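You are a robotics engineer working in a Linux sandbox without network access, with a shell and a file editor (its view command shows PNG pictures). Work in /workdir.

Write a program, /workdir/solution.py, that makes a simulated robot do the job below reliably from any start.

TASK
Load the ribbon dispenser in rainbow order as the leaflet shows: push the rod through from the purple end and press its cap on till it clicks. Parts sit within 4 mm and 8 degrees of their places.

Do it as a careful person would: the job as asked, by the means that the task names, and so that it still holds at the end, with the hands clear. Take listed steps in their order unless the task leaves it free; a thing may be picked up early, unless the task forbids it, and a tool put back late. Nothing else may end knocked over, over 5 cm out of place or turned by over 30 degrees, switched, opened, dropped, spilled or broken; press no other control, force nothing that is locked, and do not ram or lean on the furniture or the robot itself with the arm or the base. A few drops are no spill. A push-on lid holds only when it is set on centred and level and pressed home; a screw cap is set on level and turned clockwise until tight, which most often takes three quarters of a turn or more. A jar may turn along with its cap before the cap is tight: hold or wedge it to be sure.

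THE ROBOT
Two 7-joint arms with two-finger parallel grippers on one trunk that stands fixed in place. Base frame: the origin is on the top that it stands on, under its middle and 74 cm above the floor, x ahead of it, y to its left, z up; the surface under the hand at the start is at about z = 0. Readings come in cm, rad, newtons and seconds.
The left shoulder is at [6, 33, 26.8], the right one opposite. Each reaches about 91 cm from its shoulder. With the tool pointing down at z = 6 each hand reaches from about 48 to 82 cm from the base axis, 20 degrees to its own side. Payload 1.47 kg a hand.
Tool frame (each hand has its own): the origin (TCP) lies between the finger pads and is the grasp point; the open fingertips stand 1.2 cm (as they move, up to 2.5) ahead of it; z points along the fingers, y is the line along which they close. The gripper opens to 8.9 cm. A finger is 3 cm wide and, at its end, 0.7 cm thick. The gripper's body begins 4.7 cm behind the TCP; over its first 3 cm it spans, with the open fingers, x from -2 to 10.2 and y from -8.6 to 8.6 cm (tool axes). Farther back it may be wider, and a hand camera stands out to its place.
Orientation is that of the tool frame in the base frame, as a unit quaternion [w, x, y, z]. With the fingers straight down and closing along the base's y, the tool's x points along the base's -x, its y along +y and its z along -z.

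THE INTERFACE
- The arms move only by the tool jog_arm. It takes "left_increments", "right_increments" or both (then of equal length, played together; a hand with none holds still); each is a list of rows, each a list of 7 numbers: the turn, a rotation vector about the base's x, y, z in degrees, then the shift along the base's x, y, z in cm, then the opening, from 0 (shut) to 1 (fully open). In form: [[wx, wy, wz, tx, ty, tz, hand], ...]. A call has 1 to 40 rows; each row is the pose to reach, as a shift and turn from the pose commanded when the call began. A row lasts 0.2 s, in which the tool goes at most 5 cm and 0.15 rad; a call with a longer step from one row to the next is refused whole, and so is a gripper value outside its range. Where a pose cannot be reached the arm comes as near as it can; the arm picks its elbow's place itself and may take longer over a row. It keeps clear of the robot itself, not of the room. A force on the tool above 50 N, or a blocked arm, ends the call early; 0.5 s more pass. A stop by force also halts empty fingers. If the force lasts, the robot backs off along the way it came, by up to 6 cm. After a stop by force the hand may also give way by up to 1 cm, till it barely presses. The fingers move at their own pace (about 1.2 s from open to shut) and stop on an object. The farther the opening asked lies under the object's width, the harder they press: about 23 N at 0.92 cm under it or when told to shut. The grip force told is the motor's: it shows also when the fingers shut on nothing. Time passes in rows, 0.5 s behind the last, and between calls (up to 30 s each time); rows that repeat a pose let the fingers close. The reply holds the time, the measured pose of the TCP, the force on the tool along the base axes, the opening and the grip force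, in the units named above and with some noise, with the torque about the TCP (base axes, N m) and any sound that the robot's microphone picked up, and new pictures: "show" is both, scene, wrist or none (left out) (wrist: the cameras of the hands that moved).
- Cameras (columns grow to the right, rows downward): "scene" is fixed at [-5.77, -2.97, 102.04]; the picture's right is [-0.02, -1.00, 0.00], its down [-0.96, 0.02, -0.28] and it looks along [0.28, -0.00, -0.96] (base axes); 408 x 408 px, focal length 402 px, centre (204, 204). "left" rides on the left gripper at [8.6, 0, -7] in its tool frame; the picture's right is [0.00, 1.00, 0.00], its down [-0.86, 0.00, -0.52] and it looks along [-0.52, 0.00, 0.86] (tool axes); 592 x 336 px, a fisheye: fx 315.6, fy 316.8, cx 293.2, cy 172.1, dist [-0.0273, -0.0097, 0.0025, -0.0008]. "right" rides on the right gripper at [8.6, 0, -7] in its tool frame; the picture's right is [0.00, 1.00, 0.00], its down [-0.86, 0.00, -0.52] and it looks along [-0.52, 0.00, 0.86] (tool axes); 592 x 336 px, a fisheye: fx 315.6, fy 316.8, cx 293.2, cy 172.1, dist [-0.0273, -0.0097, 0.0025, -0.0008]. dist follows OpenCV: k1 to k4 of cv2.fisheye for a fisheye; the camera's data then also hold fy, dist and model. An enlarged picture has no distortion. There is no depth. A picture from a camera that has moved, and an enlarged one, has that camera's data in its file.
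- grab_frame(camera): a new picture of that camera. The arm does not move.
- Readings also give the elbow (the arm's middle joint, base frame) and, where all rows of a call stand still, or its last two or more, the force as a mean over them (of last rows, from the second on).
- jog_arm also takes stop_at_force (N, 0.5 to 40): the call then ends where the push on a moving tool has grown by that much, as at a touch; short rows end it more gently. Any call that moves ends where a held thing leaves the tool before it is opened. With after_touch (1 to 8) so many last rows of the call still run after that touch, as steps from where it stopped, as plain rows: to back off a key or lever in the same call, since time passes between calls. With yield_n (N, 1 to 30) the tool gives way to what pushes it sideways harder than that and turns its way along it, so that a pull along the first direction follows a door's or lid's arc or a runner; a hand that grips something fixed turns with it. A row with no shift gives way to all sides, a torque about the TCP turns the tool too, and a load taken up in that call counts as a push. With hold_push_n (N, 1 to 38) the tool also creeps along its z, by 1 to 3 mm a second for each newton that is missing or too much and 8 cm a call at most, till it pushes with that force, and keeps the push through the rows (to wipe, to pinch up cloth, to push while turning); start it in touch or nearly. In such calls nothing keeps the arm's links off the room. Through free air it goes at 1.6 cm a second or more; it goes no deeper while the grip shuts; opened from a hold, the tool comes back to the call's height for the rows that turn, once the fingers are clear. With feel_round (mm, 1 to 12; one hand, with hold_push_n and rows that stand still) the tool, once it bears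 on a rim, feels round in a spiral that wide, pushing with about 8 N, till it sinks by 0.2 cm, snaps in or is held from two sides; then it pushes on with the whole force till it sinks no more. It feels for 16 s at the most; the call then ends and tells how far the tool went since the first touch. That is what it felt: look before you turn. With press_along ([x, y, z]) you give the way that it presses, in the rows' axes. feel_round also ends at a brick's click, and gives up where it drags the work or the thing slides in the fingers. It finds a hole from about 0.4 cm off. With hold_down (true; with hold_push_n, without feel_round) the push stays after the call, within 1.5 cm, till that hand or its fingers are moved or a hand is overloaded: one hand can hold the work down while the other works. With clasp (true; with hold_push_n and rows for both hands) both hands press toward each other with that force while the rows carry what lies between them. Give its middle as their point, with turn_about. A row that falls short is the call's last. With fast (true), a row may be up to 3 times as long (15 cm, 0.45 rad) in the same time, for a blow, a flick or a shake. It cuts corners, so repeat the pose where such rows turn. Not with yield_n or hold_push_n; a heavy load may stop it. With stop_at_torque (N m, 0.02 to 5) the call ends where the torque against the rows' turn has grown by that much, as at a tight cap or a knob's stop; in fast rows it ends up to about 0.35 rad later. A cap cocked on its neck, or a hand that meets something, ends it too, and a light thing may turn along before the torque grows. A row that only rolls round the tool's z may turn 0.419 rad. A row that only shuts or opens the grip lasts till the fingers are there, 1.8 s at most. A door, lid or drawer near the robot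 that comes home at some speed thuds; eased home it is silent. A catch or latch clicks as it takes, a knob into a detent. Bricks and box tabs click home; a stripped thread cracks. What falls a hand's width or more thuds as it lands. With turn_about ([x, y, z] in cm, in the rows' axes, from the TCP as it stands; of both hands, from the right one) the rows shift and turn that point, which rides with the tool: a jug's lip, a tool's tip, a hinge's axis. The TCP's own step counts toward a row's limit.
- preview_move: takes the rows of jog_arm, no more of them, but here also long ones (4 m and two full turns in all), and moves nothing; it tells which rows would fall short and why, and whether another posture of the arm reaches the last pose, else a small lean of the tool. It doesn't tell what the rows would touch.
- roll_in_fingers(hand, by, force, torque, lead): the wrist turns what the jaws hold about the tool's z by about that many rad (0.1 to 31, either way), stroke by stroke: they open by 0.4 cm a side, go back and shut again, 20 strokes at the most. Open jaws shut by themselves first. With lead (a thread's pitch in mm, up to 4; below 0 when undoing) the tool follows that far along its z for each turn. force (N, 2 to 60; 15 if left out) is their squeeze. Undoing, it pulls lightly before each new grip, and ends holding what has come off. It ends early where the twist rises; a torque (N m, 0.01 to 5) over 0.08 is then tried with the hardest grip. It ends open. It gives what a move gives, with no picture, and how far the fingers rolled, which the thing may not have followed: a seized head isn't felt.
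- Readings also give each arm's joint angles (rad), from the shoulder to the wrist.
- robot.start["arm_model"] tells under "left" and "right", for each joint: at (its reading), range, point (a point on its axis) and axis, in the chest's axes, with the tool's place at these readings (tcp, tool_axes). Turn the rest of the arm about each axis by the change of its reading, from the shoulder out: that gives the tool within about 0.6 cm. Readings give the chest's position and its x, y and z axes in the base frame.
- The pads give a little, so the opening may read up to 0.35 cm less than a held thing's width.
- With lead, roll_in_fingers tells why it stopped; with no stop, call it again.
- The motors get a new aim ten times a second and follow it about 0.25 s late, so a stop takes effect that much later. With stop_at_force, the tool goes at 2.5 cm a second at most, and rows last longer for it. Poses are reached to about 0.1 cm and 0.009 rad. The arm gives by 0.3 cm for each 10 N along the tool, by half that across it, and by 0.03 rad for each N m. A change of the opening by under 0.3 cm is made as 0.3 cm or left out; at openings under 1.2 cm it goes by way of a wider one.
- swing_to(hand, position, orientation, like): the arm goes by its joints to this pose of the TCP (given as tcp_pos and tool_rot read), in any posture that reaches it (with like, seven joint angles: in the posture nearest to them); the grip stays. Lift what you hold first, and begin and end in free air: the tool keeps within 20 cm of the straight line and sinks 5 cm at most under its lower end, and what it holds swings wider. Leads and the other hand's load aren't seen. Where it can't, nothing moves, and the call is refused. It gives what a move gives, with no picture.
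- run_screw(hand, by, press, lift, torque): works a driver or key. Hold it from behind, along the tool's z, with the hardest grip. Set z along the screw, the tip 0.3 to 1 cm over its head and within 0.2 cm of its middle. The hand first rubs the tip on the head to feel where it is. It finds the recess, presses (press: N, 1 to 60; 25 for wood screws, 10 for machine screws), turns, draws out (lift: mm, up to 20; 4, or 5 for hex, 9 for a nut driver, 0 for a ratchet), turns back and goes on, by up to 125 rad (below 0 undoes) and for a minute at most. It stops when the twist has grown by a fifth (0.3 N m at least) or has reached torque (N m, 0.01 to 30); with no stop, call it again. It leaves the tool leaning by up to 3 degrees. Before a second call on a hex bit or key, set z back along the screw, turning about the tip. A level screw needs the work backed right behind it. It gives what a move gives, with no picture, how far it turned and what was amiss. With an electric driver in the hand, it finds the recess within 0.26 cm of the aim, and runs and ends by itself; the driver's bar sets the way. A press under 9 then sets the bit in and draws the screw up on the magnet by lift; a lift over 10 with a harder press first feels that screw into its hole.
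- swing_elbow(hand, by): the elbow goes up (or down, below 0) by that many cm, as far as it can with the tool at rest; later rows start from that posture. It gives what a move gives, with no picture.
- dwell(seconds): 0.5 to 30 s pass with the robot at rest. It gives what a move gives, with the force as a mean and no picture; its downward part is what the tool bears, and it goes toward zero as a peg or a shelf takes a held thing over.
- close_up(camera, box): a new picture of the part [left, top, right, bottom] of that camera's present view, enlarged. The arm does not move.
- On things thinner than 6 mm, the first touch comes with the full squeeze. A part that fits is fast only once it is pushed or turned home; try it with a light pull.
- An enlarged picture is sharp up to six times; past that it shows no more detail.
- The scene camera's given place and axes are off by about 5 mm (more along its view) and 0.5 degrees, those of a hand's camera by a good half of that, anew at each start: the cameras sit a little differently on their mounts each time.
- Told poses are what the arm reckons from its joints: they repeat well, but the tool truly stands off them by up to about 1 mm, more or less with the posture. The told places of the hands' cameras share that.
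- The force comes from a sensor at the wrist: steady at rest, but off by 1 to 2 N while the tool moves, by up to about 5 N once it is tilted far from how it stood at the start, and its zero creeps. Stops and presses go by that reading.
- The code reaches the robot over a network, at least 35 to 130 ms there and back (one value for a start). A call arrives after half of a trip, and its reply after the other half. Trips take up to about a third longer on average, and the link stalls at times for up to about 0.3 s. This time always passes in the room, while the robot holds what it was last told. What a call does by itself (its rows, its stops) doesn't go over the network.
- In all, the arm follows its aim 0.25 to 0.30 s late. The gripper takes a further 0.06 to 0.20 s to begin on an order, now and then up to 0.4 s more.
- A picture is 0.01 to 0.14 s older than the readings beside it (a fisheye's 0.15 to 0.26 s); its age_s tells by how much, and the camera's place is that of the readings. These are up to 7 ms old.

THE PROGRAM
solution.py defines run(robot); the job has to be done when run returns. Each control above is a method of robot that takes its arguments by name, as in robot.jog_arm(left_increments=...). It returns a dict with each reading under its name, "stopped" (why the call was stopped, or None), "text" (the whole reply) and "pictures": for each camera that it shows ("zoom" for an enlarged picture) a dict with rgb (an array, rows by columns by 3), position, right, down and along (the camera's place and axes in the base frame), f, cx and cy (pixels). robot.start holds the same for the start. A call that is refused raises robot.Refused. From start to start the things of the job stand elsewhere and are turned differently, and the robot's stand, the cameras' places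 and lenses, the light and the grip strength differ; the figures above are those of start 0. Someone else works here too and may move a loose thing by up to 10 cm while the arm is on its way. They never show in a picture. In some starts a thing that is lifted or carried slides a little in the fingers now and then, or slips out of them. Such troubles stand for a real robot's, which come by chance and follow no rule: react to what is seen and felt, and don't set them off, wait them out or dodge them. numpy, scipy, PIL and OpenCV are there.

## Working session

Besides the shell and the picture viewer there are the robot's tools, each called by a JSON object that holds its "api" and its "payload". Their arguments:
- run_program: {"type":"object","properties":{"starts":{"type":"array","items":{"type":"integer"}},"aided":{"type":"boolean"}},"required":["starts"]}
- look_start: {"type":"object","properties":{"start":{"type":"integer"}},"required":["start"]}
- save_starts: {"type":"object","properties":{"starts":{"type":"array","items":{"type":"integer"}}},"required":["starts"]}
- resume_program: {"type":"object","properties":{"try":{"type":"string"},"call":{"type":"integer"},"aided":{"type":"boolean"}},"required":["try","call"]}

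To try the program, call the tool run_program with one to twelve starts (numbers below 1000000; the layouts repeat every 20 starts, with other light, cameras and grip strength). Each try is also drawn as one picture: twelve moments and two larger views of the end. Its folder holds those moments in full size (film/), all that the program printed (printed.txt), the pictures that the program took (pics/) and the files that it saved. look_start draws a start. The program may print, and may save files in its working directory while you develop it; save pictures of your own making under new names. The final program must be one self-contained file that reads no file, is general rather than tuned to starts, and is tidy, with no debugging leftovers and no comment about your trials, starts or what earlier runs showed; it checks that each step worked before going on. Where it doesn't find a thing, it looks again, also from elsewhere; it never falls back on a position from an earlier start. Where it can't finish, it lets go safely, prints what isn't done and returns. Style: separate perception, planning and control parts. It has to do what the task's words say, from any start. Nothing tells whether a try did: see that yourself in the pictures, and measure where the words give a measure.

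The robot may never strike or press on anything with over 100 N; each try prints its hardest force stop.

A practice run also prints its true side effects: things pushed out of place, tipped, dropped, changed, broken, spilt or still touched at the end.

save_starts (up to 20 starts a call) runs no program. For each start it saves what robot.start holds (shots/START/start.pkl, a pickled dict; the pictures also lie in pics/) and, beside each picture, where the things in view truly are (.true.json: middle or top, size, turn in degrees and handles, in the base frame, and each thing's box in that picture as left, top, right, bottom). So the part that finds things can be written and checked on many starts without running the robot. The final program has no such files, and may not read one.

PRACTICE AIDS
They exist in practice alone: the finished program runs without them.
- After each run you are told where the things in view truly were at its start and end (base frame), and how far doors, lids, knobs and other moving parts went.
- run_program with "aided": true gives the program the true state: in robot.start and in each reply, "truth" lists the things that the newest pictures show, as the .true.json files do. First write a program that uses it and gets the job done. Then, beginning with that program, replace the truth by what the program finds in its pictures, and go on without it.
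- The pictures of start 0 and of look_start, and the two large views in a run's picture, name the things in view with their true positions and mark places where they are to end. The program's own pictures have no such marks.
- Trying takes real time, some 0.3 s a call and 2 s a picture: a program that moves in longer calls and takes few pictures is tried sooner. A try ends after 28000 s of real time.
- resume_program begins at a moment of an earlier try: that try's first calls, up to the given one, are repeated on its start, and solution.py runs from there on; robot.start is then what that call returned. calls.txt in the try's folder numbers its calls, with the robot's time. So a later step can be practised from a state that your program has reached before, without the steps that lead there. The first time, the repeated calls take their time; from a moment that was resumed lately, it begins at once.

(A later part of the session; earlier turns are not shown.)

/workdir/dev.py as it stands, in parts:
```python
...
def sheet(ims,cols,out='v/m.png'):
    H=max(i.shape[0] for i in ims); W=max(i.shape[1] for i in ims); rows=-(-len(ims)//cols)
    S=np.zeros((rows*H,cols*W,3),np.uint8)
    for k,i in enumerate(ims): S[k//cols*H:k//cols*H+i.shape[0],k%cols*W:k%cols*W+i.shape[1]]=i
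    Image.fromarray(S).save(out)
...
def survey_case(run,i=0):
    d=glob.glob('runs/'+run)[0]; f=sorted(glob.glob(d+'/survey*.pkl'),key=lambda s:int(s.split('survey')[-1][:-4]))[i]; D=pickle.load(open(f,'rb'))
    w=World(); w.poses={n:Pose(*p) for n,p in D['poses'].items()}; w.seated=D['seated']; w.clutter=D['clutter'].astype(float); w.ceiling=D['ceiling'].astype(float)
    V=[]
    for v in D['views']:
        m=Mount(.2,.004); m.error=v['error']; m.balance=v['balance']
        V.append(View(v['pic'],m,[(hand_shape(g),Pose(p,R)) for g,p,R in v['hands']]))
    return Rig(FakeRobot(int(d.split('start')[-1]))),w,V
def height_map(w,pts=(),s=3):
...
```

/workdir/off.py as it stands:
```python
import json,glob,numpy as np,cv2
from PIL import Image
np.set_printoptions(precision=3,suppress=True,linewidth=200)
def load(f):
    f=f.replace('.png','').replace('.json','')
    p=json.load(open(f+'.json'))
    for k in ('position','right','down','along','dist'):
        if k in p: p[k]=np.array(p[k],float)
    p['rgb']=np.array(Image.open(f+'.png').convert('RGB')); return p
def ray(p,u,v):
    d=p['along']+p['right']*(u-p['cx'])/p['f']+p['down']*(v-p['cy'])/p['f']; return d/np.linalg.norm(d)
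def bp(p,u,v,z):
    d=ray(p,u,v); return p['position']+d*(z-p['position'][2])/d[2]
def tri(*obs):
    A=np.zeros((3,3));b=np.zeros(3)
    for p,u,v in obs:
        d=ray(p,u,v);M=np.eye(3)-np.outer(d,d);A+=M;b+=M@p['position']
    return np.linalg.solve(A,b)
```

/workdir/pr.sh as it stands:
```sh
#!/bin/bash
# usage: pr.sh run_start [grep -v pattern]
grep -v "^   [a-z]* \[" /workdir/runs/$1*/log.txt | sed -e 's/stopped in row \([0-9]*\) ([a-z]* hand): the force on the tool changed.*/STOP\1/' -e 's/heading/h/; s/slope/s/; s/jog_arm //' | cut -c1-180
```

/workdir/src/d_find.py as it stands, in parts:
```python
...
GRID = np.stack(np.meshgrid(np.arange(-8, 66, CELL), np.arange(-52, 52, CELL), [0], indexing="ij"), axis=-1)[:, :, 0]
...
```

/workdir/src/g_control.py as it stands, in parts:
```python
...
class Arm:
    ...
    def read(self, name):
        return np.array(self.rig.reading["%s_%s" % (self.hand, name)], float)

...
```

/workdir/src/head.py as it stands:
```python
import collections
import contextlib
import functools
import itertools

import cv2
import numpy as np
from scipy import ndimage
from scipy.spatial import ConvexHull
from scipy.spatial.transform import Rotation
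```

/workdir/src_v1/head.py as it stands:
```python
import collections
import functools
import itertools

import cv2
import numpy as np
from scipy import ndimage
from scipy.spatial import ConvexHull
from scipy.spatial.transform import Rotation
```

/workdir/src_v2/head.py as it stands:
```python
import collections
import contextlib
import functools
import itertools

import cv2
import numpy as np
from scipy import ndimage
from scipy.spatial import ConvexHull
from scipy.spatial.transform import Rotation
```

{"api": "run_program", "payload": {"starts": [3,12,14,15,16,17,18,19], "aided": true}}

```text
start 3: the program ran to its end; ended at 740 s after 405 calls; force stops 0; side effects: none; picture: runs/027_start3/film.png
truly, at the start (base frame, cm): dispenser cradle middle [36.7, -25.4, 2.9], turned -141.0 degrees; red ribbon spool middle [33.6, 1.8, 4.2], turned -17.0 degrees; orange ribbon spool middle [38.1, 16.7, 4.2], turned -17.0 degrees; yellow ribbon spool middle [32.1, -3.2, 4.2], turned -17.0 degrees; green ribbon spool middle [36.6, 11.7, 4.2], turned -17.0 degrees; blue ribbon spool middle [35.1, 6.8, 4.2], turned -17.0 degrees; wooden rod middle [14.6, -0.6, 2.0], turned 93.0 degrees; purple end cap middle [24.4, 13.3, 1.2], turned 102.0 degrees; spool rest middle [35.1, 6.8, 1.8], turned -107.0 degrees; leaflet middle [60.4, 2.1, 13.3], turned -95.0 degrees; letter a block middle [43.5, -43.8, 1.4], turned -87.0 degrees; thumb nut middle [29.0, -43.5, 0.6], turned 0.0 degrees; letter o block middle [43.9, -49.0, 1.4], turned -94.0 degrees; rod rest middle [14.6, -1.0, 1.1], turned -87.0 degrees; letter k block middle [43.5, -54.2, 1.4], turned -90.0 degrees
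truly, at the end (base frame, cm): dispenser cradle middle [37.9, -22.3, 2.9], turned 77.0 degrees; red ribbon spool middle [36.7, -27.4, 4.2], turned -16.0 degrees; orange ribbon spool middle [37.3, -24.8, 4.2], turned -15.0 degrees; yellow ribbon spool middle [37.8, -22.4, 4.2], turned -9.0 degrees; green ribbon spool middle [38.4, -19.9, 4.2], turned -25.0 degrees; blue ribbon spool middle [39.0, -17.3, 4.2], turned -42.0 degrees; wooden rod middle [38.0, -21.6, 4.1], turned -12.0 degrees; purple end cap middle [35.9, -30.6, 4.1], turned 166.0 degrees; letter a block middle [43.5, -43.8, 1.4], turned -87.0 degrees; letter o block middle [43.9, -49.0, 1.4], turned -94.0 degrees; letter k block middle [43.5, -54.2, 1.4], turned -90.0 degrees; thumb nut middle [29.0, -43.5, 0.6], turned 0.0 degrees; leaflet middle [60.9, -62.0, 13.3], turned -90.0 degrees; stamp mount middle [33.5, -62.0, 2.0], turned -90.0 degrees; spool rest middle [35.1, 6.8, 1.8], turned -107.0 degrees; leaflet middle [60.4, 2.1, 13.3], turned -95.0 degrees
#45 Trouble: the right hand was stopped (right hand): the held thing left the tool; the commanded pose is now the measured one.
#82 Trouble: the right hand was stopped in row 6 (right hand): the held thing left the tool; the commanded pose is now the measured one.
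#112 Trouble: the cradle is not as expected.
#154 Trouble: the cradle did not come down as it should.
#405 The dispenser is loaded.

start 12: the program ran to its end; ended at 626 s after 374 calls; force stops 0; side effects: none; picture: runs/027_start12/film.png
truly, at the start (base frame, cm): dispenser cradle middle [34.4, 22.2, 2.9], turned 174.0 degrees; red ribbon spool middle [32.7, -10.8, 4.2], turned 0.0 degrees; orange ribbon spool middle [32.7, 4.8, 4.2], turned 0.0 degrees; yellow ribbon spool middle [32.8, -16.0, 4.2], turned 0.0 degrees; green ribbon spool middle [32.7, -0.4, 4.2], turned 0.0 degrees; blue ribbon spool middle [32.7, -5.6, 4.2], turned 0.0 degrees; wooden rod middle [22.8, -6.3, 2.0], turned 84.0 degrees; purple end cap middle [12.6, -5.0, 1.2], turned 115.0 degrees; spool rest middle [32.7, -5.6, 1.8], turned -90.0 degrees; leaflet middle [59.3, -9.5, 13.3], turned -80.0 degrees; rod rest middle [22.7, -6.7, 1.1], turned -96.0 degrees
truly, at the end (base frame, cm): dispenser cradle middle [42.0, 24.2, 2.9], turned -90.0 degrees; red ribbon spool middle [42.0, 29.3, 4.2], turned 8.0 degrees; orange ribbon spool middle [42.0, 26.8, 4.2], turned 180.0 degrees; yellow ribbon spool middle [42.0, 24.2, 4.2], turned 180.0 degrees; green ribbon spool middle [42.0, 21.6, 4.2], turned 0.0 degrees; blue ribbon spool middle [42.0, 19.1, 4.2], turned 180.0 degrees; wooden rod middle [42.0, 23.5, 4.1], turned -1.0 degrees; purple end cap middle [42.0, 32.8, 4.1], turned -180.0 degrees; letter a block middle [43.5, -48.8, 1.4], turned -87.0 degrees; letter o block middle [43.9, -54.0, 1.4], turned -94.0 degrees; thumb nut middle [29.0, -48.5, 0.6], turned 0.0 degrees; letter k block middle [43.5, -59.2, 1.4], turned -90.0 degrees; leaflet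 middle [59.3, -9.5, 13.3], turned -80.0 degrees; leaflet middle [60.9, -67.0, 13.3], turned -90.0 degrees; stamp mount middle [33.5, -67.0, 2.0], turned -90.0 degrees
#38 Trouble: the cradle is not as expected.
#155 Trouble: the left hand was stopped (left hand): the held thing left the tool; the commanded pose is now the measured one.
#374 The dispenser is loaded.

start 14: the program ran to its end; ended at 471 s after 283 calls; force stops 0; side effects: none; picture: runs/027_start14/film.png
truly, at the start (base frame, cm): dispenser cradle middle [27.3, -5.6, 2.9], turned -96.0 degrees; red ribbon spool middle [40.4, -5.4, 4.2], turned 0.0 degrees; orange ribbon spool middle [40.3, 10.2, 4.2], turned 0.0 degrees; yellow ribbon spool middle [40.4, -10.6, 4.2], turned 0.0 degrees; green ribbon spool middle [40.3, 5.0, 4.2], turned 0.0 degrees; blue ribbon spool middle [40.3, -0.2, 4.2], turned 0.0 degrees; wooden rod middle [15.1, -5.6, 2.0], turned 108.0 degrees; purple end cap middle [25.1, 8.3, 1.2], turned 111.0 degrees; leaflet middle [57.6, -4.2, 13.3], turned -90.0 degrees; spool rest middle [40.3, -0.2, 1.8], turned -90.0 degrees; rod rest middle [15.2, -5.9, 1.1], turned -72.0 degrees; letter a block middle [38.5, -43.8, 1.4], turned -87.0 degrees
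truly, at the end (base frame, cm): dispenser cradle middle [30.1, -26.0, 2.9], turned 90.0 degrees; red ribbon spool middle [30.1, -31.3, 4.2], turned 0.0 degrees; orange ribbon spool middle [30.1, -28.7, 4.2], turned 0.0 degrees; yellow ribbon spool middle [30.1, -26.0, 4.2], turned 4.0 degrees; green ribbon spool middle [30.1, -23.4, 4.2], turned -2.0 degrees; blue ribbon spool middle [30.1, -20.9, 4.2], turned -179.0 degrees; wooden rod middle [30.1, -25.3, 4.1], turned -32.0 degrees; purple end cap middle [30.1, -34.6, 4.1], turned -179.0 degrees; letter a block middle [38.5, -43.8, 1.4], turned -87.0 degrees; letter o block middle [38.9, -49.0, 1.4], turned -94.0 degrees; letter k block middle [38.5, -54.2, 1.4], turned -90.0 degrees; leaflet middle [55.9, -62.0, 13.3], turned -90.0 degrees; thumb nut middle [24.0, -43.5, 0.6], turned 0.0 degrees; stamp mount middle [28.5, -62.0, 2.0], turned -90.0 degrees; leaflet middle [57.6, -4.2, 13.3], turned -90.0 degrees
#283 The dispenser is loaded.

start 15: the program ran to its end; ended at 1738 s after 984 calls; force stops 0; side effects: none; picture: runs/027_start15/film.png
truly, at the start (base frame, cm): dispenser cradle middle [34.8, -18.9, 2.9], turned 91.0 degrees; red ribbon spool middle [37.8, 1.0, 4.2], turned 5.0 degrees; orange ribbon spool middle [36.4, 16.5, 4.2], turned 5.0 degrees; yellow ribbon spool middle [38.2, -4.2, 4.2], turned 5.0 degrees; green ribbon spool middle [36.9, 11.3, 4.2], turned 5.0 degrees; blue ribbon spool middle [37.3, 6.2, 4.2], turned 5.0 degrees; wooden rod middle [23.2, 6.7, 2.0], turned 128.0 degrees; purple end cap middle [32.5, 25.1, 1.2], turned 60.0 degrees; leaflet middle [55.2, 2.0, 13.3], turned -88.0 degrees; spool rest middle [37.3, 6.2, 1.8], turned -85.0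 degrees; letter a block middle [38.5, -38.8, 1.4], turned -87.0 degrees; rod rest middle [23.4, 6.5, 1.1], turned -52.0 degrees; letter o block middle [38.9, -44.0, 1.4], turned -94.0 degrees; thumb nut middle [24.0, -38.5, 0.6], turned 0.0 degrees; letter k block middle [38.5, -49.2, 1.4], turned -90.0 degrees; leaflet middle [55.9, -57.0, 13.3], turned -90.0 degrees
truly, at the end (base frame, cm): dispenser cradle middle [26.1, -15.1, 2.9], turned 90.0 degrees; red ribbon spool middle [26.0, -20.4, 4.2], turned 180.0 degrees; orange ribbon spool middle [26.0, -17.8, 4.2], turned 0.0 degrees; yellow ribbon spool middle [26.1, -15.2, 4.2], turned 180.0 degrees; green ribbon spool middle [26.1, -12.6, 4.2], turned 0.0 degrees; blue ribbon spool middle [26.1, -10.0, 4.2], turned 0.0 degrees; wooden rod middle [26.1, -14.5, 4.1], turned 180.0 degrees; purple end cap middle [38.0, -14.1, 1.2], turned -90.0 degrees; letter a block middle [38.5, -38.8, 1.4], turned -87.0 degrees; letter o block middle [38.9, -44.0, 1.4], turned -94.0 degrees; leaflet middle [55.9, -57.0, 13.3], turned -90.0 degrees; letter k block middle [38.5, -49.2, 1.4], turned -90.0 degrees; thumb nut middle [24.0, -38.5, 0.6], turned 0.0 degrees; stamp mount middle [28.5, -57.0, 2.0], turned -90.0 degrees; leaflet middle [55.2, 2.0, 13.3], turned -88.0 degrees; spool rest middle [37.2, 6.1, 1.8], turned -85.0 degrees
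#79 Trouble: the cradle is not as expected.
#346 Trouble: no hand can take the cap.
#452 Trouble: no hand can take the cap.
#558 Trouble: no hand can take the cap.
#664 Trouble: no hand can take the cap.
#770 Trouble: no hand can take the cap.
#876 Trouble: no hand can take the cap.
#982 Trouble: no hand can take the cap.
#984 Not done: putting in cap

start 16: the program ran to its end; ended at 1217 s after 725 calls; force stops 7, the hardest at 50 N; side effects: none; picture: runs/027_start16/film.png
truly, at the start (base frame, cm): dispenser cradle middle [12.9, -9.5, 2.9], turned -69.0 degrees; red ribbon spool middle [42.6, 1.7, 4.2], turned 17.0 degrees; orange ribbon spool middle [37.9, 16.6, 4.2], turned 17.0 degrees; yellow ribbon spool middle [44.1, -3.3, 4.2], turned 17.0 degrees; green ribbon spool middle [39.5, 11.6, 4.2], turned 17.0 degrees; blue ribbon spool middle [41.0, 6.6, 4.2], turned 17.0 degrees; wooden rod middle [30.6, -20.2, 2.0], turned 94.0 degrees; purple end cap middle [27.6, -4.9, 1.2], turned 121.0 degrees; spool rest middle [41.0, 6.6, 1.8], turned -73.0 degrees; rod rest middle [30.6, -20.6, 1.1], turned -86.0 degrees; leaflet middle [60.9, -11.5, 13.3], turned -89.0 degrees; letter a block middle [43.5, -48.8, 1.4], turned -87.0 degrees; thumb nut middle [29.0, -48.5, 0.6], turned 0.0 degrees; letter o block middle [43.9, -54.0, 1.4], turned -94.0 degrees
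truly, at the end (base frame, cm): dispenser cradle middle [28.1, 30.1, 2.9], turned -90.0 degrees; red ribbon spool middle [28.1, 35.3, 4.2], turned 149.0 degrees; orange ribbon spool middle [28.1, 32.7, 4.2], turned 160.0 degrees; yellow ribbon spool middle [28.0, 30.1, 4.2], turned 101.0 degrees; green ribbon spool middle [28.1, 27.5, 4.2], turned 1.0 degrees; blue ribbon spool middle [28.1, 24.9, 4.2], turned 180.0 degrees; wooden rod middle [30.4, -20.2, 2.0], turned 96.0 degrees; purple end cap middle [27.6, -4.9, 1.2], turned 121.0 degrees; letter a block middle [43.5, -48.8, 1.4], turned -87.0 degrees; letter o block middle [43.9, -54.0, 1.4], turned -94.0 degrees; thumb nut middle [29.0, -48.5, 0.6], turned 0.0 degrees; letter k block middle [43.5, -59.2, 1.4], turned -90.0 degrees; rod rest middle [30.5, -20.6, 1.1], turned -85.0 degrees; leaflet middle [60.9, -11.5, 13.3], turned -89.0 degrees; leaflet middle [60.9, -67.0, 13.3], turned -90.0 degrees; spool rest middle [40.9, 6.6, 1.8], turned -73.0 degrees
#220 Trouble: the left hand was stopped in row 1 (left hand): the force on the tool changed by as much as was asked; the commanded pose now lies on the row's line, as far along as the tool got.
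#286 Trouble: the left hand was stopped (left hand): the force on the tool passed its limit at 50 N (the readings are from after the stop); the commanded pose is now the measured one.
#356 Trouble: the left hand was stopped in row 3 (left hand): the force on the tool passed its limit at 50 N (the readings are from after the stop); the commanded pose is now the measured one.
#427 Trouble: the left hand was stopped in row 3 (left hand): the force on the tool passed its limit at 50 N (the readings are from after the stop); the commanded pose is now the measured one.
#498 Trouble: the left hand was stopped in row 3 (left hand): the force on the tool passed its limit at 50 N (the readings are from after the stop); the commanded pose is now the measured one.
#569 Trouble: the left hand was stopped in row 3 (left hand): the force on the tool passed its limit at 50 N (the readings are from after the stop); the commanded pose is now the measured one.
#640 Trouble: the left hand was stopped in row 3 (left hand): the force on the tool passed its limit at 50 N (the readings are from after the stop); the commanded pose is now the measured one.
#711 Trouble: the left hand was stopped in row 3 (left hand): the force on the tool passed its limit at 50 N (the readings are from after the stop); the commanded pose is now the measured one.
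#725 Not done: putting in rod, cap

start 17: the program ran to its end; ended at 775 s after 423 calls; force stops 0; side effects: none; picture: runs/027_start17/film.png
truly, at the start (base frame, cm): dispenser cradle middle [27.6, 11.2, 2.9], turned -175.0 degrees; red ribbon spool middle [44.0, 2.0, 4.2], turned 8.0 degrees; orange ribbon spool middle [41.8, 17.4, 4.2], turned 8.0 degrees; yellow ribbon spool middle [44.8, -3.2, 4.2], turned 8.0 degrees; green ribbon spool middle [42.5, 12.3, 4.2], turned 8.0 degrees; blue ribbon spool middle [43.3, 7.1, 4.2], turned 8.0 degrees; wooden rod middle [19.2, -6.4, 2.0], turned 70.0 degrees; purple end cap middle [15.0, 14.0, 1.2], turned 127.0 degrees; spool rest middle [43.3, 7.1, 1.8], turned -82.0 degrees; leaflet middle [61.6, 2.7, 13.3], turned -86.0 degrees; rod rest middle [19.1, -6.8, 1.1], turned -110.0 degrees; letter a block middle [43.5, -38.8, 1.4], turned -87.0 degrees; thumb nut middle [29.0, -38.5, 0.6], turned 0.0 degrees
truly, at the end (base frame, cm): dispenser cradle middle [32.2, -2.3, 2.9], turned 105.0 degrees; red ribbon spool middle [33.6, -7.3, 4.2], turned 15.0 degrees; orange ribbon spool middle [32.9, -4.8, 4.2], turned 15.0 degrees; yellow ribbon spool middle [32.2, -2.3, 4.2], turned -165.0 degrees; green ribbon spool middle [31.5, 0.2, 4.2], turned 15.0 degrees; blue ribbon spool middle [30.8, 2.7, 4.2], turned 15.0 degrees; wooden rod middle [32.0, -1.6, 4.1], turned -165.0 degrees; purple end cap middle [34.4, -10.5, 4.1], turned 15.0 degrees; letter a block middle [43.5, -38.8, 1.4], turned -87.0 degrees; letter o block middle [43.9, -44.0, 1.4], turned -94.0 degrees; letter k block middle [43.5, -49.2, 1.4], turned -90.0 degrees; leaflet middle [60.9, -57.0, 13.3], turned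 -90.0 degrees; thumb nut middle [29.0, -38.5, 0.6], turned 0.0 degrees; stamp mount middle [33.5, -57.0, 2.0], turned -90.0 degrees; spool rest middle [43.3, 7.1, 1.8], turned -82.0 degrees; metal frame middle [23.7, -57.0, 1.4], turned -90.0 degrees
#38 Trouble: the cradle is not as expected.
#234 Trouble: the rod has slid in the fingers.
#235 Trouble: the left hand was stopped (left hand): the held thing left the tool; the commanded pose is now the measured one.
#276 Trouble: the rod has slid in the fingers.
#423 The dispenser is loaded.

start 18: the program ran to its end; ended at 1018 s after 534 calls; force stops 6, the hardest at 64 N; side effects: none; picture: runs/027_start18/film.png
truly, at the start (base frame, cm): dispenser cradle middle [41.5, 15.1, 2.9], turned -172.0 degrees; red ribbon spool middle [34.8, -16.1, 4.2], turned -29.0 degrees; orange ribbon spool middle [42.4, -2.4, 4.2], turned -29.0 degrees; yellow ribbon spool middle [32.3, -20.6, 4.2], turned -29.0 degrees; green ribbon spool middle [39.8, -7.0, 4.2], turned -29.0 degrees; blue ribbon spool middle [37.3, -11.5, 4.2], turned -29.0 degrees; wooden rod middle [20.3, -17.0, 2.0], turned 58.0 degrees; purple end cap middle [21.0, 0.4, 1.2], turned 109.0 degrees; spool rest middle [37.3, -11.5, 1.8], turned -119.0 degrees; rod rest middle [20.1, -17.3, 1.1], turned -122.0 degrees; leaflet middle [63.3, -2.9, 13.3], turned -90.0 degrees
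truly, at the end (base frame, cm): dispenser cradle middle [32.0, 18.0, 2.9], turned 105.0 degrees; red ribbon spool middle [33.3, 13.0, 4.2], turned 15.0 degrees; orange ribbon spool middle [32.7, 15.5, 4.2], turned -165.0 degrees; yellow ribbon spool middle [32.0, 18.0, 4.2], turned -163.0 degrees; green ribbon spool middle [31.3, 20.5, 4.2], turned 13.0 degrees; blue ribbon spool middle [30.7, 23.0, 4.2], turned -166.0 degrees; wooden rod middle [30.3, -4.2, 0.9], turned -90.0 degrees; purple end cap middle [21.0, 0.4, 1.2], turned 109.0 degrees; letter a block middle [43.5, -48.8, 1.4], turned -87.0 degrees; letter o block middle [43.9, -54.0, 1.4], turned -94.0 degrees; thumb nut middle [29.0, -48.5, 0.6], turned 0.0 degrees; letter k block middle [43.5, -59.2, 1.4], turned -90.0 degrees; leaflet middle [60.9, -67.0, 13.3], turned -90.0 degrees; spool rest middle [37.3, -11.5, 1.8], turned -119.0 degrees; stamp mount middle [33.5, -67.0, 2.0], turned -90.0 degrees; rod rest middle [20.1, -17.3, 1.1], turned -122.0 degrees
#194 Trouble: the left hand was stopped in row 3 (left hand): the force on the tool changed by as much as was asked; the commanded pose now lies on the row's line, as far along as the tool got.
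#229 Trouble: the left hand was stopped in row 3 (left hand): the force on the tool changed by as much as was asked; the commanded pose now lies on the row's line, as far along as the tool got.
#289 Trouble: the left hand was stopped (left hand): the force on the tool passed its limit at 50 N (the readings are from after the stop); the commanded pose is now the measured one.
#336 Trouble: the left hand was stopped (left hand): the force on the tool passed its limit at 50 N (the readings are from after the stop); the commanded pose is now the measured one.
#383 Trouble: the left hand was stopped (left hand): the force on the tool passed its limit at 50 N (the readings are from after the stop); the commanded pose is now the measured one.
#430 Trouble: the left hand was stopped (left hand): the force on the tool passed its limit at 64 N (the readings are from after the stop); the commanded pose is now the measured one.
#477 Trouble: the left hand was stopped (left hand): the force on the tool passed its limit at 50 N (the readings are from after the stop); the commanded pose is now the measured one.
#524 Trouble: the left hand was stopped (left hand): the force on the tool passed its limit at 50 N (the readings are from after the stop); the commanded pose is now the measured one.
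#534 Not done: putting in rod, cap

start 19: the program ran to its end; ended at 617 s after 346 calls; force stops 0; side effects: none; picture: runs/027_start19/film.png
truly, at the start (base frame, cm): dispenser cradle middle [13.0, 8.7, 2.9], turned 3.0 degrees; red ribbon spool middle [43.1, -11.9, 4.2], turned 15.0 degrees; orange ribbon spool middle [39.2, 3.2, 4.2], turned 15.0 degrees; yellow ribbon spool middle [44.4, -16.9, 4.2], turned 15.0 degrees; green ribbon spool middle [40.5, -1.8, 4.2], turned 15.0 degrees; blue ribbon spool middle [41.8, -6.9, 4.2], turned 15.0 degrees; wooden rod middle [27.5, -3.0, 2.0], turned 83.0 degrees; purple end cap middle [22.8, 20.0, 1.2], turned 113.0 degrees; spool rest middle [41.8, -6.9, 1.8], turned -75.0 degrees; rod rest middle [27.5, -3.4, 1.1], turned -97.0 degrees; leaflet middle [61.3, 10.3, 13.3], turned -89.0 degrees; letter a block middle [43.5, -38.8, 1.4], turned -87.0 degrees; thumb nut middle [29.0, -38.5, 0.6], turned 0.0 degrees
truly, at the end (base frame, cm): dispenser cradle middle [36.2, 18.2, 2.9], turned -135.0 degrees; red ribbon spool middle [39.8, 21.9, 4.2], turned 128.0 degrees; orange ribbon spool middle [38.0, 20.0, 4.2], turned 138.0 degrees; yellow ribbon spool middle [36.2, 18.2, 4.2], turned -54.0 degrees; green ribbon spool middle [34.4, 16.4, 4.2], turned 135.0 degrees; blue ribbon spool middle [32.5, 14.6, 4.2], turned -44.0 degrees; wooden rod middle [35.7, 17.7, 4.1], turned 135.0 degrees; purple end cap middle [42.2, 24.3, 4.1], turned 134.0 degrees; letter a block middle [43.5, -38.8, 1.4], turned -87.0 degrees; letter o block middle [43.9, -44.0, 1.4], turned -94.0 degrees; letter k block middle [43.5, -49.2, 1.4], turned -90.0 degrees; leaflet middle [60.9, -57.0, 13.3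], turned -90.0 degrees; thumb nut middle [29.0, -38.5, 0.6], turned 0.0 degrees; leaflet middle [61.3, 10.3, 13.3], turned -89.0 degrees; stamp mount middle [33.5, -57.0, 2.0], turned -90.0 degrees; metal frame middle [23.7, -57.0, 1.4], turned -90.0 degrees
#203 Trouble: the rod has slid in the fingers.
#346 The dispenser is loaded.
```

```bash
cd /workdir; ./pr.sh 027_start16 | sed -n '/insert_rod/,$p' | head -90; sed -n '205,290p' runs/027_start16/calls.txt | cut -c1-150
```

```text
#186 cpu83 insert_rod 
#186 cpu84 approach rod right c0.0 -> [28.12 4.27 4.30] h 90.2 s -0.4
  fit045 #190 rod [31.11 -28.16 1.98] h 94.5 s -1.1 moved [-0.03 -0.03  0.14] sup [0.84] err [-0.02  0.11 -0.17] 0.5
  fit046 #192 rod [31.13 -28.16 1.95] h 94.5 s -0.2 moved [-0.   -0.02 -0.03] sup [0.88] err [-0.03  0.09 -0.09] 0.5
   #194 t314 right p[ 31.18 -28.8    3.73] f[ 0.3 -0.1  0.1] gap 4.05  
  fit047 #198 rod [31.11 -28.18 10.74] h 94.7 s -0.1 moved [ 0.01 -0.    0.02] sup [0.77] err [-0.05  0.04 -0.07] -65.3
  fit048 #201 rod [28.13 4.28 10.72] h 90.2 s -0.2 moved [ 0.01 -0.02 -0.01] sup [0.78] err [-0.07  0.   -0.11] -27.8
  fit049 #204 cradle [28.08 30.08 -0.04] h -90.0 s 0.2 moved [ 0.07  0.06 -0.04] sup [0.85] err [ 0.02 -0.02 -0.04] -0.0
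   #206 t331 right p[28.05  3.58  6.02] f[ 0.3 -0.4 -0.4] gap 2.40  
  fit050 #212 cradle [28.07 30.07 -0.01] h -90.1 s 0.2 moved [ 0.   -0.01 -0.01] sup [0.83 0.82] err [ 0.02 -0.02 -0.01] -0.1
  like red [0.9]
  like orange [0.77]
  like yellow [0.76]
  like green [0.71]
  like blue [0.75]
  fit052 #212 rod [28.05 4.29 4.34] h 90.0 s -0.3 moved [ 0.05 -0.    0.07] sup [0.85 0.82] err [ 0.04 -0.05 -0.  ] -15.0
  fit054 #217 cradle [28.05 30.06 -0.06] h -90.1 s 0.2 moved [ 0.02 -0.03 -0.06] sup [0.77] err [ 0.04 -0.05 -0.06] -0.1
   #220 t348 left p[28.11 39.56  9.01] f[ 0.3 -0.4  0. ] gap 2.99 STOP1
Trouble: the left hand was STOP1
#220 cpu91 draw_out right
#223 cpu91 put_back right
#223 cpu91 lay_down right 
  fit055 #227 rod [31.18 -28.23 10.71] h 94.8 s -0.5 moved [-0.03 -0.01 -0.05] sup [0.76] err [ 0.    0.08 -0.05] 35.8
   #228 t362 right p[ 31.14 -28.86   4.43] f[ 0.2 -0.1 -0.1] gap 2.40  
   #229 t365 right p[ 31.16 -28.83   3.72] f[0.  0.  0.5] gap 2.40 STOP12
#229 cpu92 let_go right
  fit056 #232 rod [31.10 -28.18 1.95] h 94.3 s 0.0 moved [-0.02  0.03 -0.  ] sup [0.84] err [-0.05  0.09 -0.05] 0.3
#258 cpu97 survey 6
  seated ('red', 'orange', 'yellow', 'green', 'blue') missing []
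#258 cpu122 place_cradle 
#258 cpu122 insert_rod 
#258 cpu123 approach rod right c0.0 -> [27.91 4.15 4.02] h 89.8 s -0.0
  fit057 #262 rod [31.12 -28.20 1.96] h 94.3 s 0.0 moved [ 0.01 -0.04  0.12] sup [0.85] err [-0.07  0.08 -0.04] 0.3
  fit058 #264 rod [31.13 -28.18 1.91] h 94.3 s -0.0 moved [ 0.02 -0.02 -0.06] sup [0.86] err [-0.04  0.07 -0.1 ] 0.3
   #266 t444 right p[ 31.17 -28.81   3.67] f[ 0.  -0.2 -0.4] gap 4.00  
  fit059 #270 rod [31.14 -28.18 10.80] h 94.2 s -0.1 moved [ 0.   -0.03 -0.01] sup [0.77] err [ 0.05  0.04 -0.12] 83.2
  fit060 #273 rod [27.90 4.13 10.75] h 89.9 s 0.1 moved [-0.    0.02  0.03] sup [0.79] err [-0.02 -0.   -0.13] 110.9
  fit061 #276 cradle [28.09 30.07 -0.01] h -90.0 s 0.2 moved [-0.02  0.09 -0.01] sup [0.83] err [ 0.03 -0.01 -0.01] -0.0
   #278 t461 right p[28.01  3.52  5.94] f[ 0.1 -0.2 -0.3] gap 2.40  
  fit062 #284 cradle [28.05 30.05 -0.07] h -90.0 s 0.2 moved [ 0.02 -0.04 -0.07] sup [0.76 0.78] err [ 0.04 -0.05 -0.07] -0.0
  like red [0.9]
  like orange [0.78]
  like yellow [0.76]
  like green [0.71]
  like blue [0.76]
  fit064 #284 rod [28.04 4.22 4.27] h 89.7 s -0.2 moved [ 0.05 -0.01  0.04] sup [0.84 0.82] err [-0.03  0.01 -0.06] 4.7
   #286 t469 swing_to left p[27.94 39.06 12.67] f[-0.7 -2.   0. ] gap 8.87 stopped (left hand): the force on the tool passed its limit at 50 N (the reading 
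Trouble: the left hand was stopped (left hand): the force on the tool passed its limit at 50 N (the readings are from after the stop); the commanded pose is now the measured one.
#286 cpu128 draw_out right
#288 cpu129 put_back right
#288 cpu129 lay_down right 
  fit066 #292 rod [31.13 -28.26 10.74] h 94.4 s -0.2 moved [-0.06  0.01 -0.04] sup [0.81] err [-0.03  0.09 -0.1 ] 55.4
   #293 t482 right p[ 31.1  -28.81   4.41] f[-0.5 -0.1 -0.4] gap 2.40  
   #294 t484 right p[ 31.15 -28.81   3.66] f[ 0.1  0.  -0.7] gap 2.40 STOP10
#294 cpu129 let_go right
  fit067 #297 rod [31.09 -28.19 1.95] h 94.4 s 0.0 moved [-0.01  0.04  0.04] sup [0.86] err [-0.05  0.12 -0.05] 0.4
#323 cpu133 survey 6
  seated ('red', 'orange', 'yellow', 'green', 'blue') missing []
#323 cpu152 place_cradle 
#323 cpu152 insert_rod 
#323 cpu152 approach rod right c0.0 -> [27.98 4.15 4.03] h 89.9 s -0.0
  fit068 #327 rod [31.10 -28.21 1.94] h 94.4 s 0.0 moved [-0.   -0.01  0.11] sup [0.86] err [-0.07  0.11 -0.06] 0.4
  fit069 #329 rod [31.12 -28.18 1.94] h 94.4 s -0.1 moved [ 0.03 -0.02  0.  ] sup [0.86] err [-0.05  0.1  -0.08] 0.4
   #331 t554 right p[ 31.13 -28.85   3.73] f[ 0.2 -0.6 -0.3] gap 4.00  
  fit070 #335 rod [31.15 -28.14 10.72] h 94.5 s -0.1 moved [ 0.01 -0.03  0.05] sup [0.76] err [-0.01  0.07 -0.09] 85.5
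  fit071 #338 rod [28.01 4.09 10.67] h 90.1 s 0.1 moved [-0.01  0.02 -0.03] sup [0.77] err [-0.06  0.01 -0.11] 120.1
  fit072 #341 cradle [28.11 30.09 -0.01] h -90.0 s 0.2 moved [-0.04  0.09 -0.01] sup [0.84] err [ 0.    0.   -0.01] -0.0
   #343 t573 right p[28.07  3.46  6.  ] f[ 0.1 -0.4 -0.4] gap 2.40  
  fit073 #349 cradle [28.06 30.08 -0.04] h -90.1 s 0.2 moved [ 0.01 -0.04 -0.04] sup [0.82 0.81] err [ 0.02 -0.04 -0.04] -0.1
  like red [0.9]
  like orange [0.79]
  like yellow [0.77]
  like green [0.7]
  like blue [0.76]
  fit075 #349 rod [28.08 4.22 4.29] h 89.9 s -0.2 moved [0.08 0.02 0.05] sup [0.86 0.84] err [ 0.07 -0.   -0.04] -41.1
  fit077 #354 cradle [28.05 30.03 -0.08] h -90.1 s 0.1 moved [ 0.04 -0.01 -0.08] sup [0.77] err [ 0.06 -0.05 -0.08] -0.1
   #356 t588 left p[28.18 39.6  10.71] f[-0.4  0.  -0.5] gap 2.96 stopped in row 3 (left hand): the force on the tool passed its limit at 50 N (th 
Trouble: the left hand was stopped in row 3 (left hand): the force on the tool passed its limit at 50 N (the readings are from after the stop); the commanded pose is now the measur
#356 cpu159 draw_out right
#359 cpu159 put_back right
#359 cpu159 lay_down right 
  fit078 #363 rod [31.13 -28.26 10.66] h 94.7 s -0.4 moved [-0.09 -0.05 -0.07] sup [0.77] err [-0.04  0.03 -0.09] 17.7
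   #364 t601 right p[ 31.06 -28.83   4.54] f[-0.2 -0.1 -0.5] gap 2.40  
   #365 t604 right p[ 31.13 -28.86   3.71] f[-0.1  0.1  0.3] gap 2.40 STOP12
#365 cpu160 let_go right
  fit079 #368 rod [31.08 -28.23 1.95] h 94.2 s 0.0 moved [-0.05  0.04  0.01] sup [0.8] err [ 0.    0.1  -0.05] 14.2
#394 cpu165 survey 6
  seated ('red', 'orange', 'yellow', 'green', 'blue') missing []
#394 cpu186 place_cradle 
#394 cpu186 insert_rod 
205 327.7 s jog_arm
206 331.1 s jog_arm
207 332.1 s jog_arm
208 332.2 s close_up
209 332.4 s close_up
210 334.2 s jog_arm
211 334.3 s close_up
212 334.5 s close_up
213 337.4 s jog_arm
214 339.6 s swing_to
215 340.6 s jog_arm
216 342.8 s jog_arm
217 342.9 s close_up
218 345.5 s jog_arm
219 346.7 s jog_arm
220 347.8 s jog_arm
221 349.0 s jog_arm
222 351.4 s swing_to
223 352.4 s jog_arm
224 353.8 s jog_arm
225 356.4 s swing_to
226 357.4 s jog_arm
227 357.5 s close_up
228 361.7 s jog_arm
229 364.6 s jog_arm
230 366.3 s jog_arm
231 368.3 s jog_arm
232 368.4 s close_up
233 370.9 s swing_to
234 371.9 s jog_arm
235 374.2 s jog_arm
236 376.2 s swing_to
237 377.2 s jog_arm
238 377.3 s grab_frame
239 379.9 s swing_to
240 380.9 s jog_arm
241 381.0 s grab_frame
242 383.2 s swing_to
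243 384.3 s jog_arm
244 384.5 s grab_frame
245 387.7 s swing_to
246 389.5 s jog_arm
247 391.6 s jog_arm
248 393.4 s swing_to
249 394.5 s jog_arm
250 394.6 s grab_frame
251 396.7 s swing_to
252 397.7 s jog_arm
253 397.8 s grab_frame
254 400.5 s swing_to
255 402.3 s jog_arm
256 402.4 s grab_frame
257 405.6 s swing_to
258 407.4 s jog_arm
259 435.5 s swing_to
260 436.5 s jog_arm
261 438.5 s jog_arm
262 438.6 s close_up
263 440.0 s jog_arm
264 440.1 s close_up
265 441.3 s jog_arm
266 443.5 s jog_arm
267 445.3 s jog_arm
268 446.7 s jog_arm
269 448.6 s jog_arm
270 448.6 s close_up
271 451.4 s swing_to
272 452.4 s jog_arm
273 452.6 s close_up
274 454.7 s swing_to
275 455.7 s jog_arm
276 455.9 s close_up
277 457.4 s jog_arm
278 460.8 s jog_arm
279 461.8 s jog_arm
280 461.9 s close_up
281 462.1 s close_up
282 463.9 s jog_arm
283 464.0 s close_up
284 464.2 s close_up
285 467.1 s jog_arm
286 469.3 s swing_to
287 471.6 s swing_to
288 472.7 s jog_arm
289 474.1 s jog_arm
290 476.4 s swing_to
```

View /workdir/runs/027_start16/film.png

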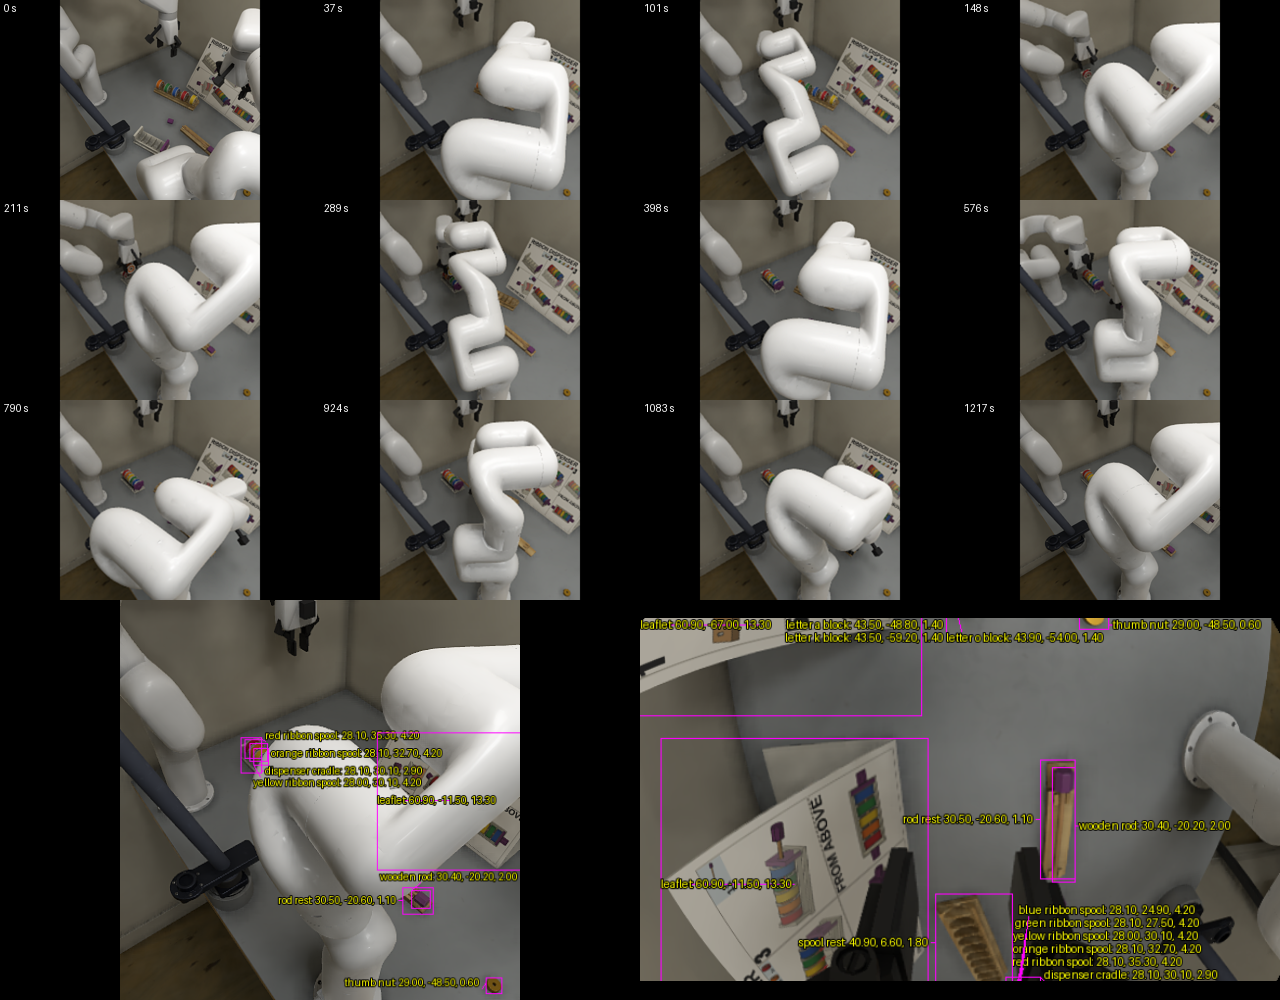

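```bash
cd /workdir; ./pr.sh 027_start18 | sed -n '/insert_rod/,$p' | head -64; cat > q4.py <<'E'
exec(open('dev.py').read())
ims=[]
for run,i in (('027_start16',0),('027_start16',1),('027_start18',0),('027_start18',2),('027_start15',1),('027_start15',2)):
    rig,w,V=survey_case(run,i)
    ims.append(height_map(w,s=3))
    H=w.clutter; print(run,[ (x, GRID[0,:,1][(H[int((x+8)*2)]>0)&(GRID[0,:,1]>40)].min(initial=99)) for x in (15,25,35,45)])
sheet(ims[:6],3)
E
python3 q4.py
```

```text
#184 cpu90 insert_rod 
#184 cpu96 approach rod left c0.1 -> [30.00 4.00 1.25] h -90.0 s -2.9
  fit065 #190 rod [16.06 -23.74 1.89] h 58.1 s -0.2 moved [-0.04  0.05  0.14] sup [0.65] err [-0.01  0.03 -0.14] 0.1
  fit066 #192 rod [16.05 -23.68 1.86] h 58.2 s -0.2 moved [ 0.04  0.04 -0.03] sup [0.53] err [ 0.04  0.09 -0.17] 0.2
  fit067 #192 rod [16.06 -23.66 1.87] h 58.1 s -0.2 moved [-0.44  0.04 -0.02] sup [0.53] err [ 0.06  0.09 -0.16] 0.1
  fit068 #192 rod [16.04 -23.70 1.84] h 58.2 s -0.2 moved [ 0.51  0.04 -0.05] sup [0.54] err [ 0.01  0.09 -0.2 ] 0.2
  fit069 #192 rod [15.45 -23.41 1.79] h 58.0 s -0.5 moved [-0.05  0.1  -0.1 ] sup [0.09] err [-0.05  0.72 -0.27] 0.0
  fit070 #192 rod [16.51 -24.13 1.77] h 57.4 s -0.5 moved [-0.09  0.01 -0.12] sup [0.09] err [-0.09 -0.65 -0.3 ] -0.6
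   #194 t319 left p[ 18.97 -19.     4.11] f[ 0.  -0.2  1.1] gap 2.39 STOP3
Trouble: the left hand was STOP3
#221 cpu104 survey 6
  seated ('red', 'orange', 'yellow', 'green', 'blue') missing []
#221 cpu134 place_cradle 
#221 cpu134 insert_rod 
#221 cpu140 approach rod left c0.1 -> [30.00 4.00 1.25] h -90.0 s -2.9
  fit071 #225 rod [16.05 -23.70 1.94] h 58.1 s -0.0 moved [-0.06  0.14  0.05] sup [0.62] err [ 0.02  0.07 -0.06] 0.1
  fit072 #227 rod [16.05 -23.67 1.87] h 58.1 s -0.2 moved [ 0.03  0.02 -0.08] sup [0.55] err [ 0.05  0.09 -0.16] 0.1
   #229 t398 left p[ 18.96 -18.94   4.09] f[0.3 0.  0.8] gap 2.43 STOP3
Trouble: the left hand was STOP3
#256 cpu146 survey 6
  seated ('red', 'orange', 'yellow', 'green', 'blue') missing []
#256 cpu173 place_cradle 
#256 cpu173 insert_rod 
#256 cpu178 approach rod left c0.1 -> [30.00 4.00 1.25] h -90.0 s -2.9
  fit073 #260 rod [16.04 -23.72 1.92] h 58.1 s 0.1 moved [-0.07  0.09  0.15] sup [0.64] err [-0.    0.06 -0.06] 0.1
  fit074 #262 rod [16.06 -23.68 1.92] h 58.1 s -0.1 moved [ 0.04  0.01 -0.01] sup [0.54] err [ 0.04  0.07 -0.1 ] 0.1
  fit075 #262 rod [16.07 -23.66 1.93] h 58.1 s -0.1 moved [-0.44  0.01  0.01] sup [0.53] err [ 0.06  0.07 -0.08] 0.1
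  fit076 #262 rod [16.04 -23.70 1.90] h 58.1 s -0.2 moved [ 0.51  0.01 -0.03] sup [0.53] err [ 0.01  0.07 -0.13] 0.1
  fit077 #262 rod [15.39 -23.49 1.77] h 58.1 s -0.3 moved [-0.16  0.08 -0.15] sup [0.1] err [-0.16  0.74 -0.27] 0.1
  fit078 #262 rod [16.49 -24.23 1.73] h 57.4 s -0.4 moved [-0.2  -0.05 -0.19] sup [0.09] err [-0.19 -0.68 -0.32] -0.6
   #264 t474 left p[ 18.93 -19.04   4.09] f[0.2 0.  1.1] gap 2.39  
  fit079 #268 rod [16.00 -23.74 10.38] h 57.8 s -0.7 moved [-0.05  0.   -0.  ] sup [0.55] err [-0.04  0.05 -0.22] 90.8
#268 cpu179 lay_down left 
  fit080 #271 rod [29.95 4.05 10.53] h -90.0 s -2.8 moved [-0.01 -0.03  0.04] sup [0.56] err [ 0.09 -0.05 -0.15] 16.0
   #272 t489 left p[30.04 -1.55  3.98] f[0.1 0.2 0.2] gap 0.80  
   #273 t492 left p[30.04 -1.56  3.13] f[-0.2  0.2  0.9] gap 0.80 STOP11
#273 cpu180 let_go left
  fit081 #276 rod [30.02 4.06 1.12] h -90.1 s -3.3 moved [-0.05  0.02 -0.13] sup [0.88] err [ 0.09 -0.1  -0.23] -0.1
#276 cpu180 approach rod left c0.0 -> [25.31 42.97 4.05] h -75.0 s -0.1
  fit082 #280 rod [30.02 4.04 1.16] h -90.1 s -2.7 moved [ 0.01 -0.    0.04] sup [0.87] err [ 0.11 -0.1  -0.11] -0.1
  fit083 #282 rod [30.04 4.02 1.20] h -90.1 s -3.0 moved [0.02 0.02 0.04] sup [0.95] err [ 0.13 -0.08 -0.11] -0.1
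   #284 t508 left p[30.03  4.58  2.94] f[-0.1  0.1  0.4] gap 3.95  
  fit084 #288 rod [30.00 4.06 10.77] h -90.1 s -3.0 moved [-0.06  0.03 -0.01] sup [0.91] err [ 0.09 -0.01 -0.04] -13.1
   #289 t516 swing_to left p[29.4  39.18 13.52] f[ 1.9 -4.5  0.5] gap 2.39 stopped (left hand): the force on the tool passed its limit at 50 N (the reading 
Trouble: the left hand was stopped (left hand): the force on the tool passed its limit at 50 N (the readings are from after the stop); the commanded pose is now the measured one.
#289 cpu182 draw_out left
#289 cpu182 put_back left
#289 cpu182 lay_down left 
  fit085 #292 rod [30.00 3.98 10.80] h -90.1 s -2.9 moved [ 0.02 -0.04  0.01] sup [0.93] err [ 0.06 -0.01 -0.1 ] -2.1
   #293 t524 left p[30.02  4.57  3.74] f[-0.2  0.4  0.5] gap 2.39  
   #294 t527 left p[30.03  4.51  2.96] f[0.  0.6 0.8] gap 2.39 STOP11
#294 cpu182 let_go left
  fit086 #297 rod [30.05 3.94 1.20] h -90.1 s -2.7 moved [0.07 0.01 0.01] sup [0.88] err [ 0.1  -0.07 -0.06] -0.1
#323 cpu187 survey 6
  seated ('red', 'orange', 'yellow', 'green', 'blue') missing []
#323 cpu217 place_cradle 
#323 cpu217 insert_rod 
#323 cpu218 approach rod left c0.0 -> [25.33 42.95 4.05] h -75.1 s -0.0
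  fit087 #327 rod [30.02 3.94 1.17] h -90.1 s -2.7 moved [-0.01 -0.06  0.11] sup [0.88] err [ 0.1 -0.1 -0.1] -0.1
  fit088 #329 rod [30.06 3.93 1.21] h -90.1 s -3.0 moved [0.02 0.04 0.04] sup [0.96] err [ 0.12 -0.06 -0.1 ] -0.1
   #331 t607 left p[30.04  4.46  3.04] f[0.1 0.1 0.2] gap 3.95  
  fit089 #335 rod [30.03 3.93 10.74] h -90.0 s -3.0 moved [-0.02 -0.02  0.03] sup [0.92] err [ 0.11 -0.08 -0.07] -13.0
   #336 t614 swing_to left p[29.5  39.17 13.45] f[ 1.6 -3.   0.1] gap 2.39 stopped (left hand): the force on the tool passed its limit at 50 N (the reading 
Trouble: the left hand was stopped (left hand): the force on the tool passed its limit at 50 N (the readings are from after the stop); the commanded pose is now the measured one.
027_start16 [(15, np.float64(48.5)), (25, np.float64(48.5)), (35, np.float64(48.5)), (45, np.float64(47.5))]
027_start16 [(15, np.float64(48.5)), (25, np.float64(48.5)), (35, np.float64(48.0)), (45, np.float64(48.5))]
027_start18 [(15, np.float64(48.0)), (25, np.float64(48.5)), (35, np.float64(48.0)), (45, np.float64(48.5))]
027_start18 [(15, np.float64(48.5)), (25, np.float64(48.0)), (35, np.float64(48.0)), (45, np.float64(48.0))]
027_start15 [(15, np.float64(50.5)), (25, np.float64(49.0)), (35, np.float64(48.5)), (45, np.float64(49.5))]
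027_start15 [(15, np.float64(99.0)), (25, np.float64(49.5)), (35, np.float64(49.0)), (45, np.float64(50.0))]
```

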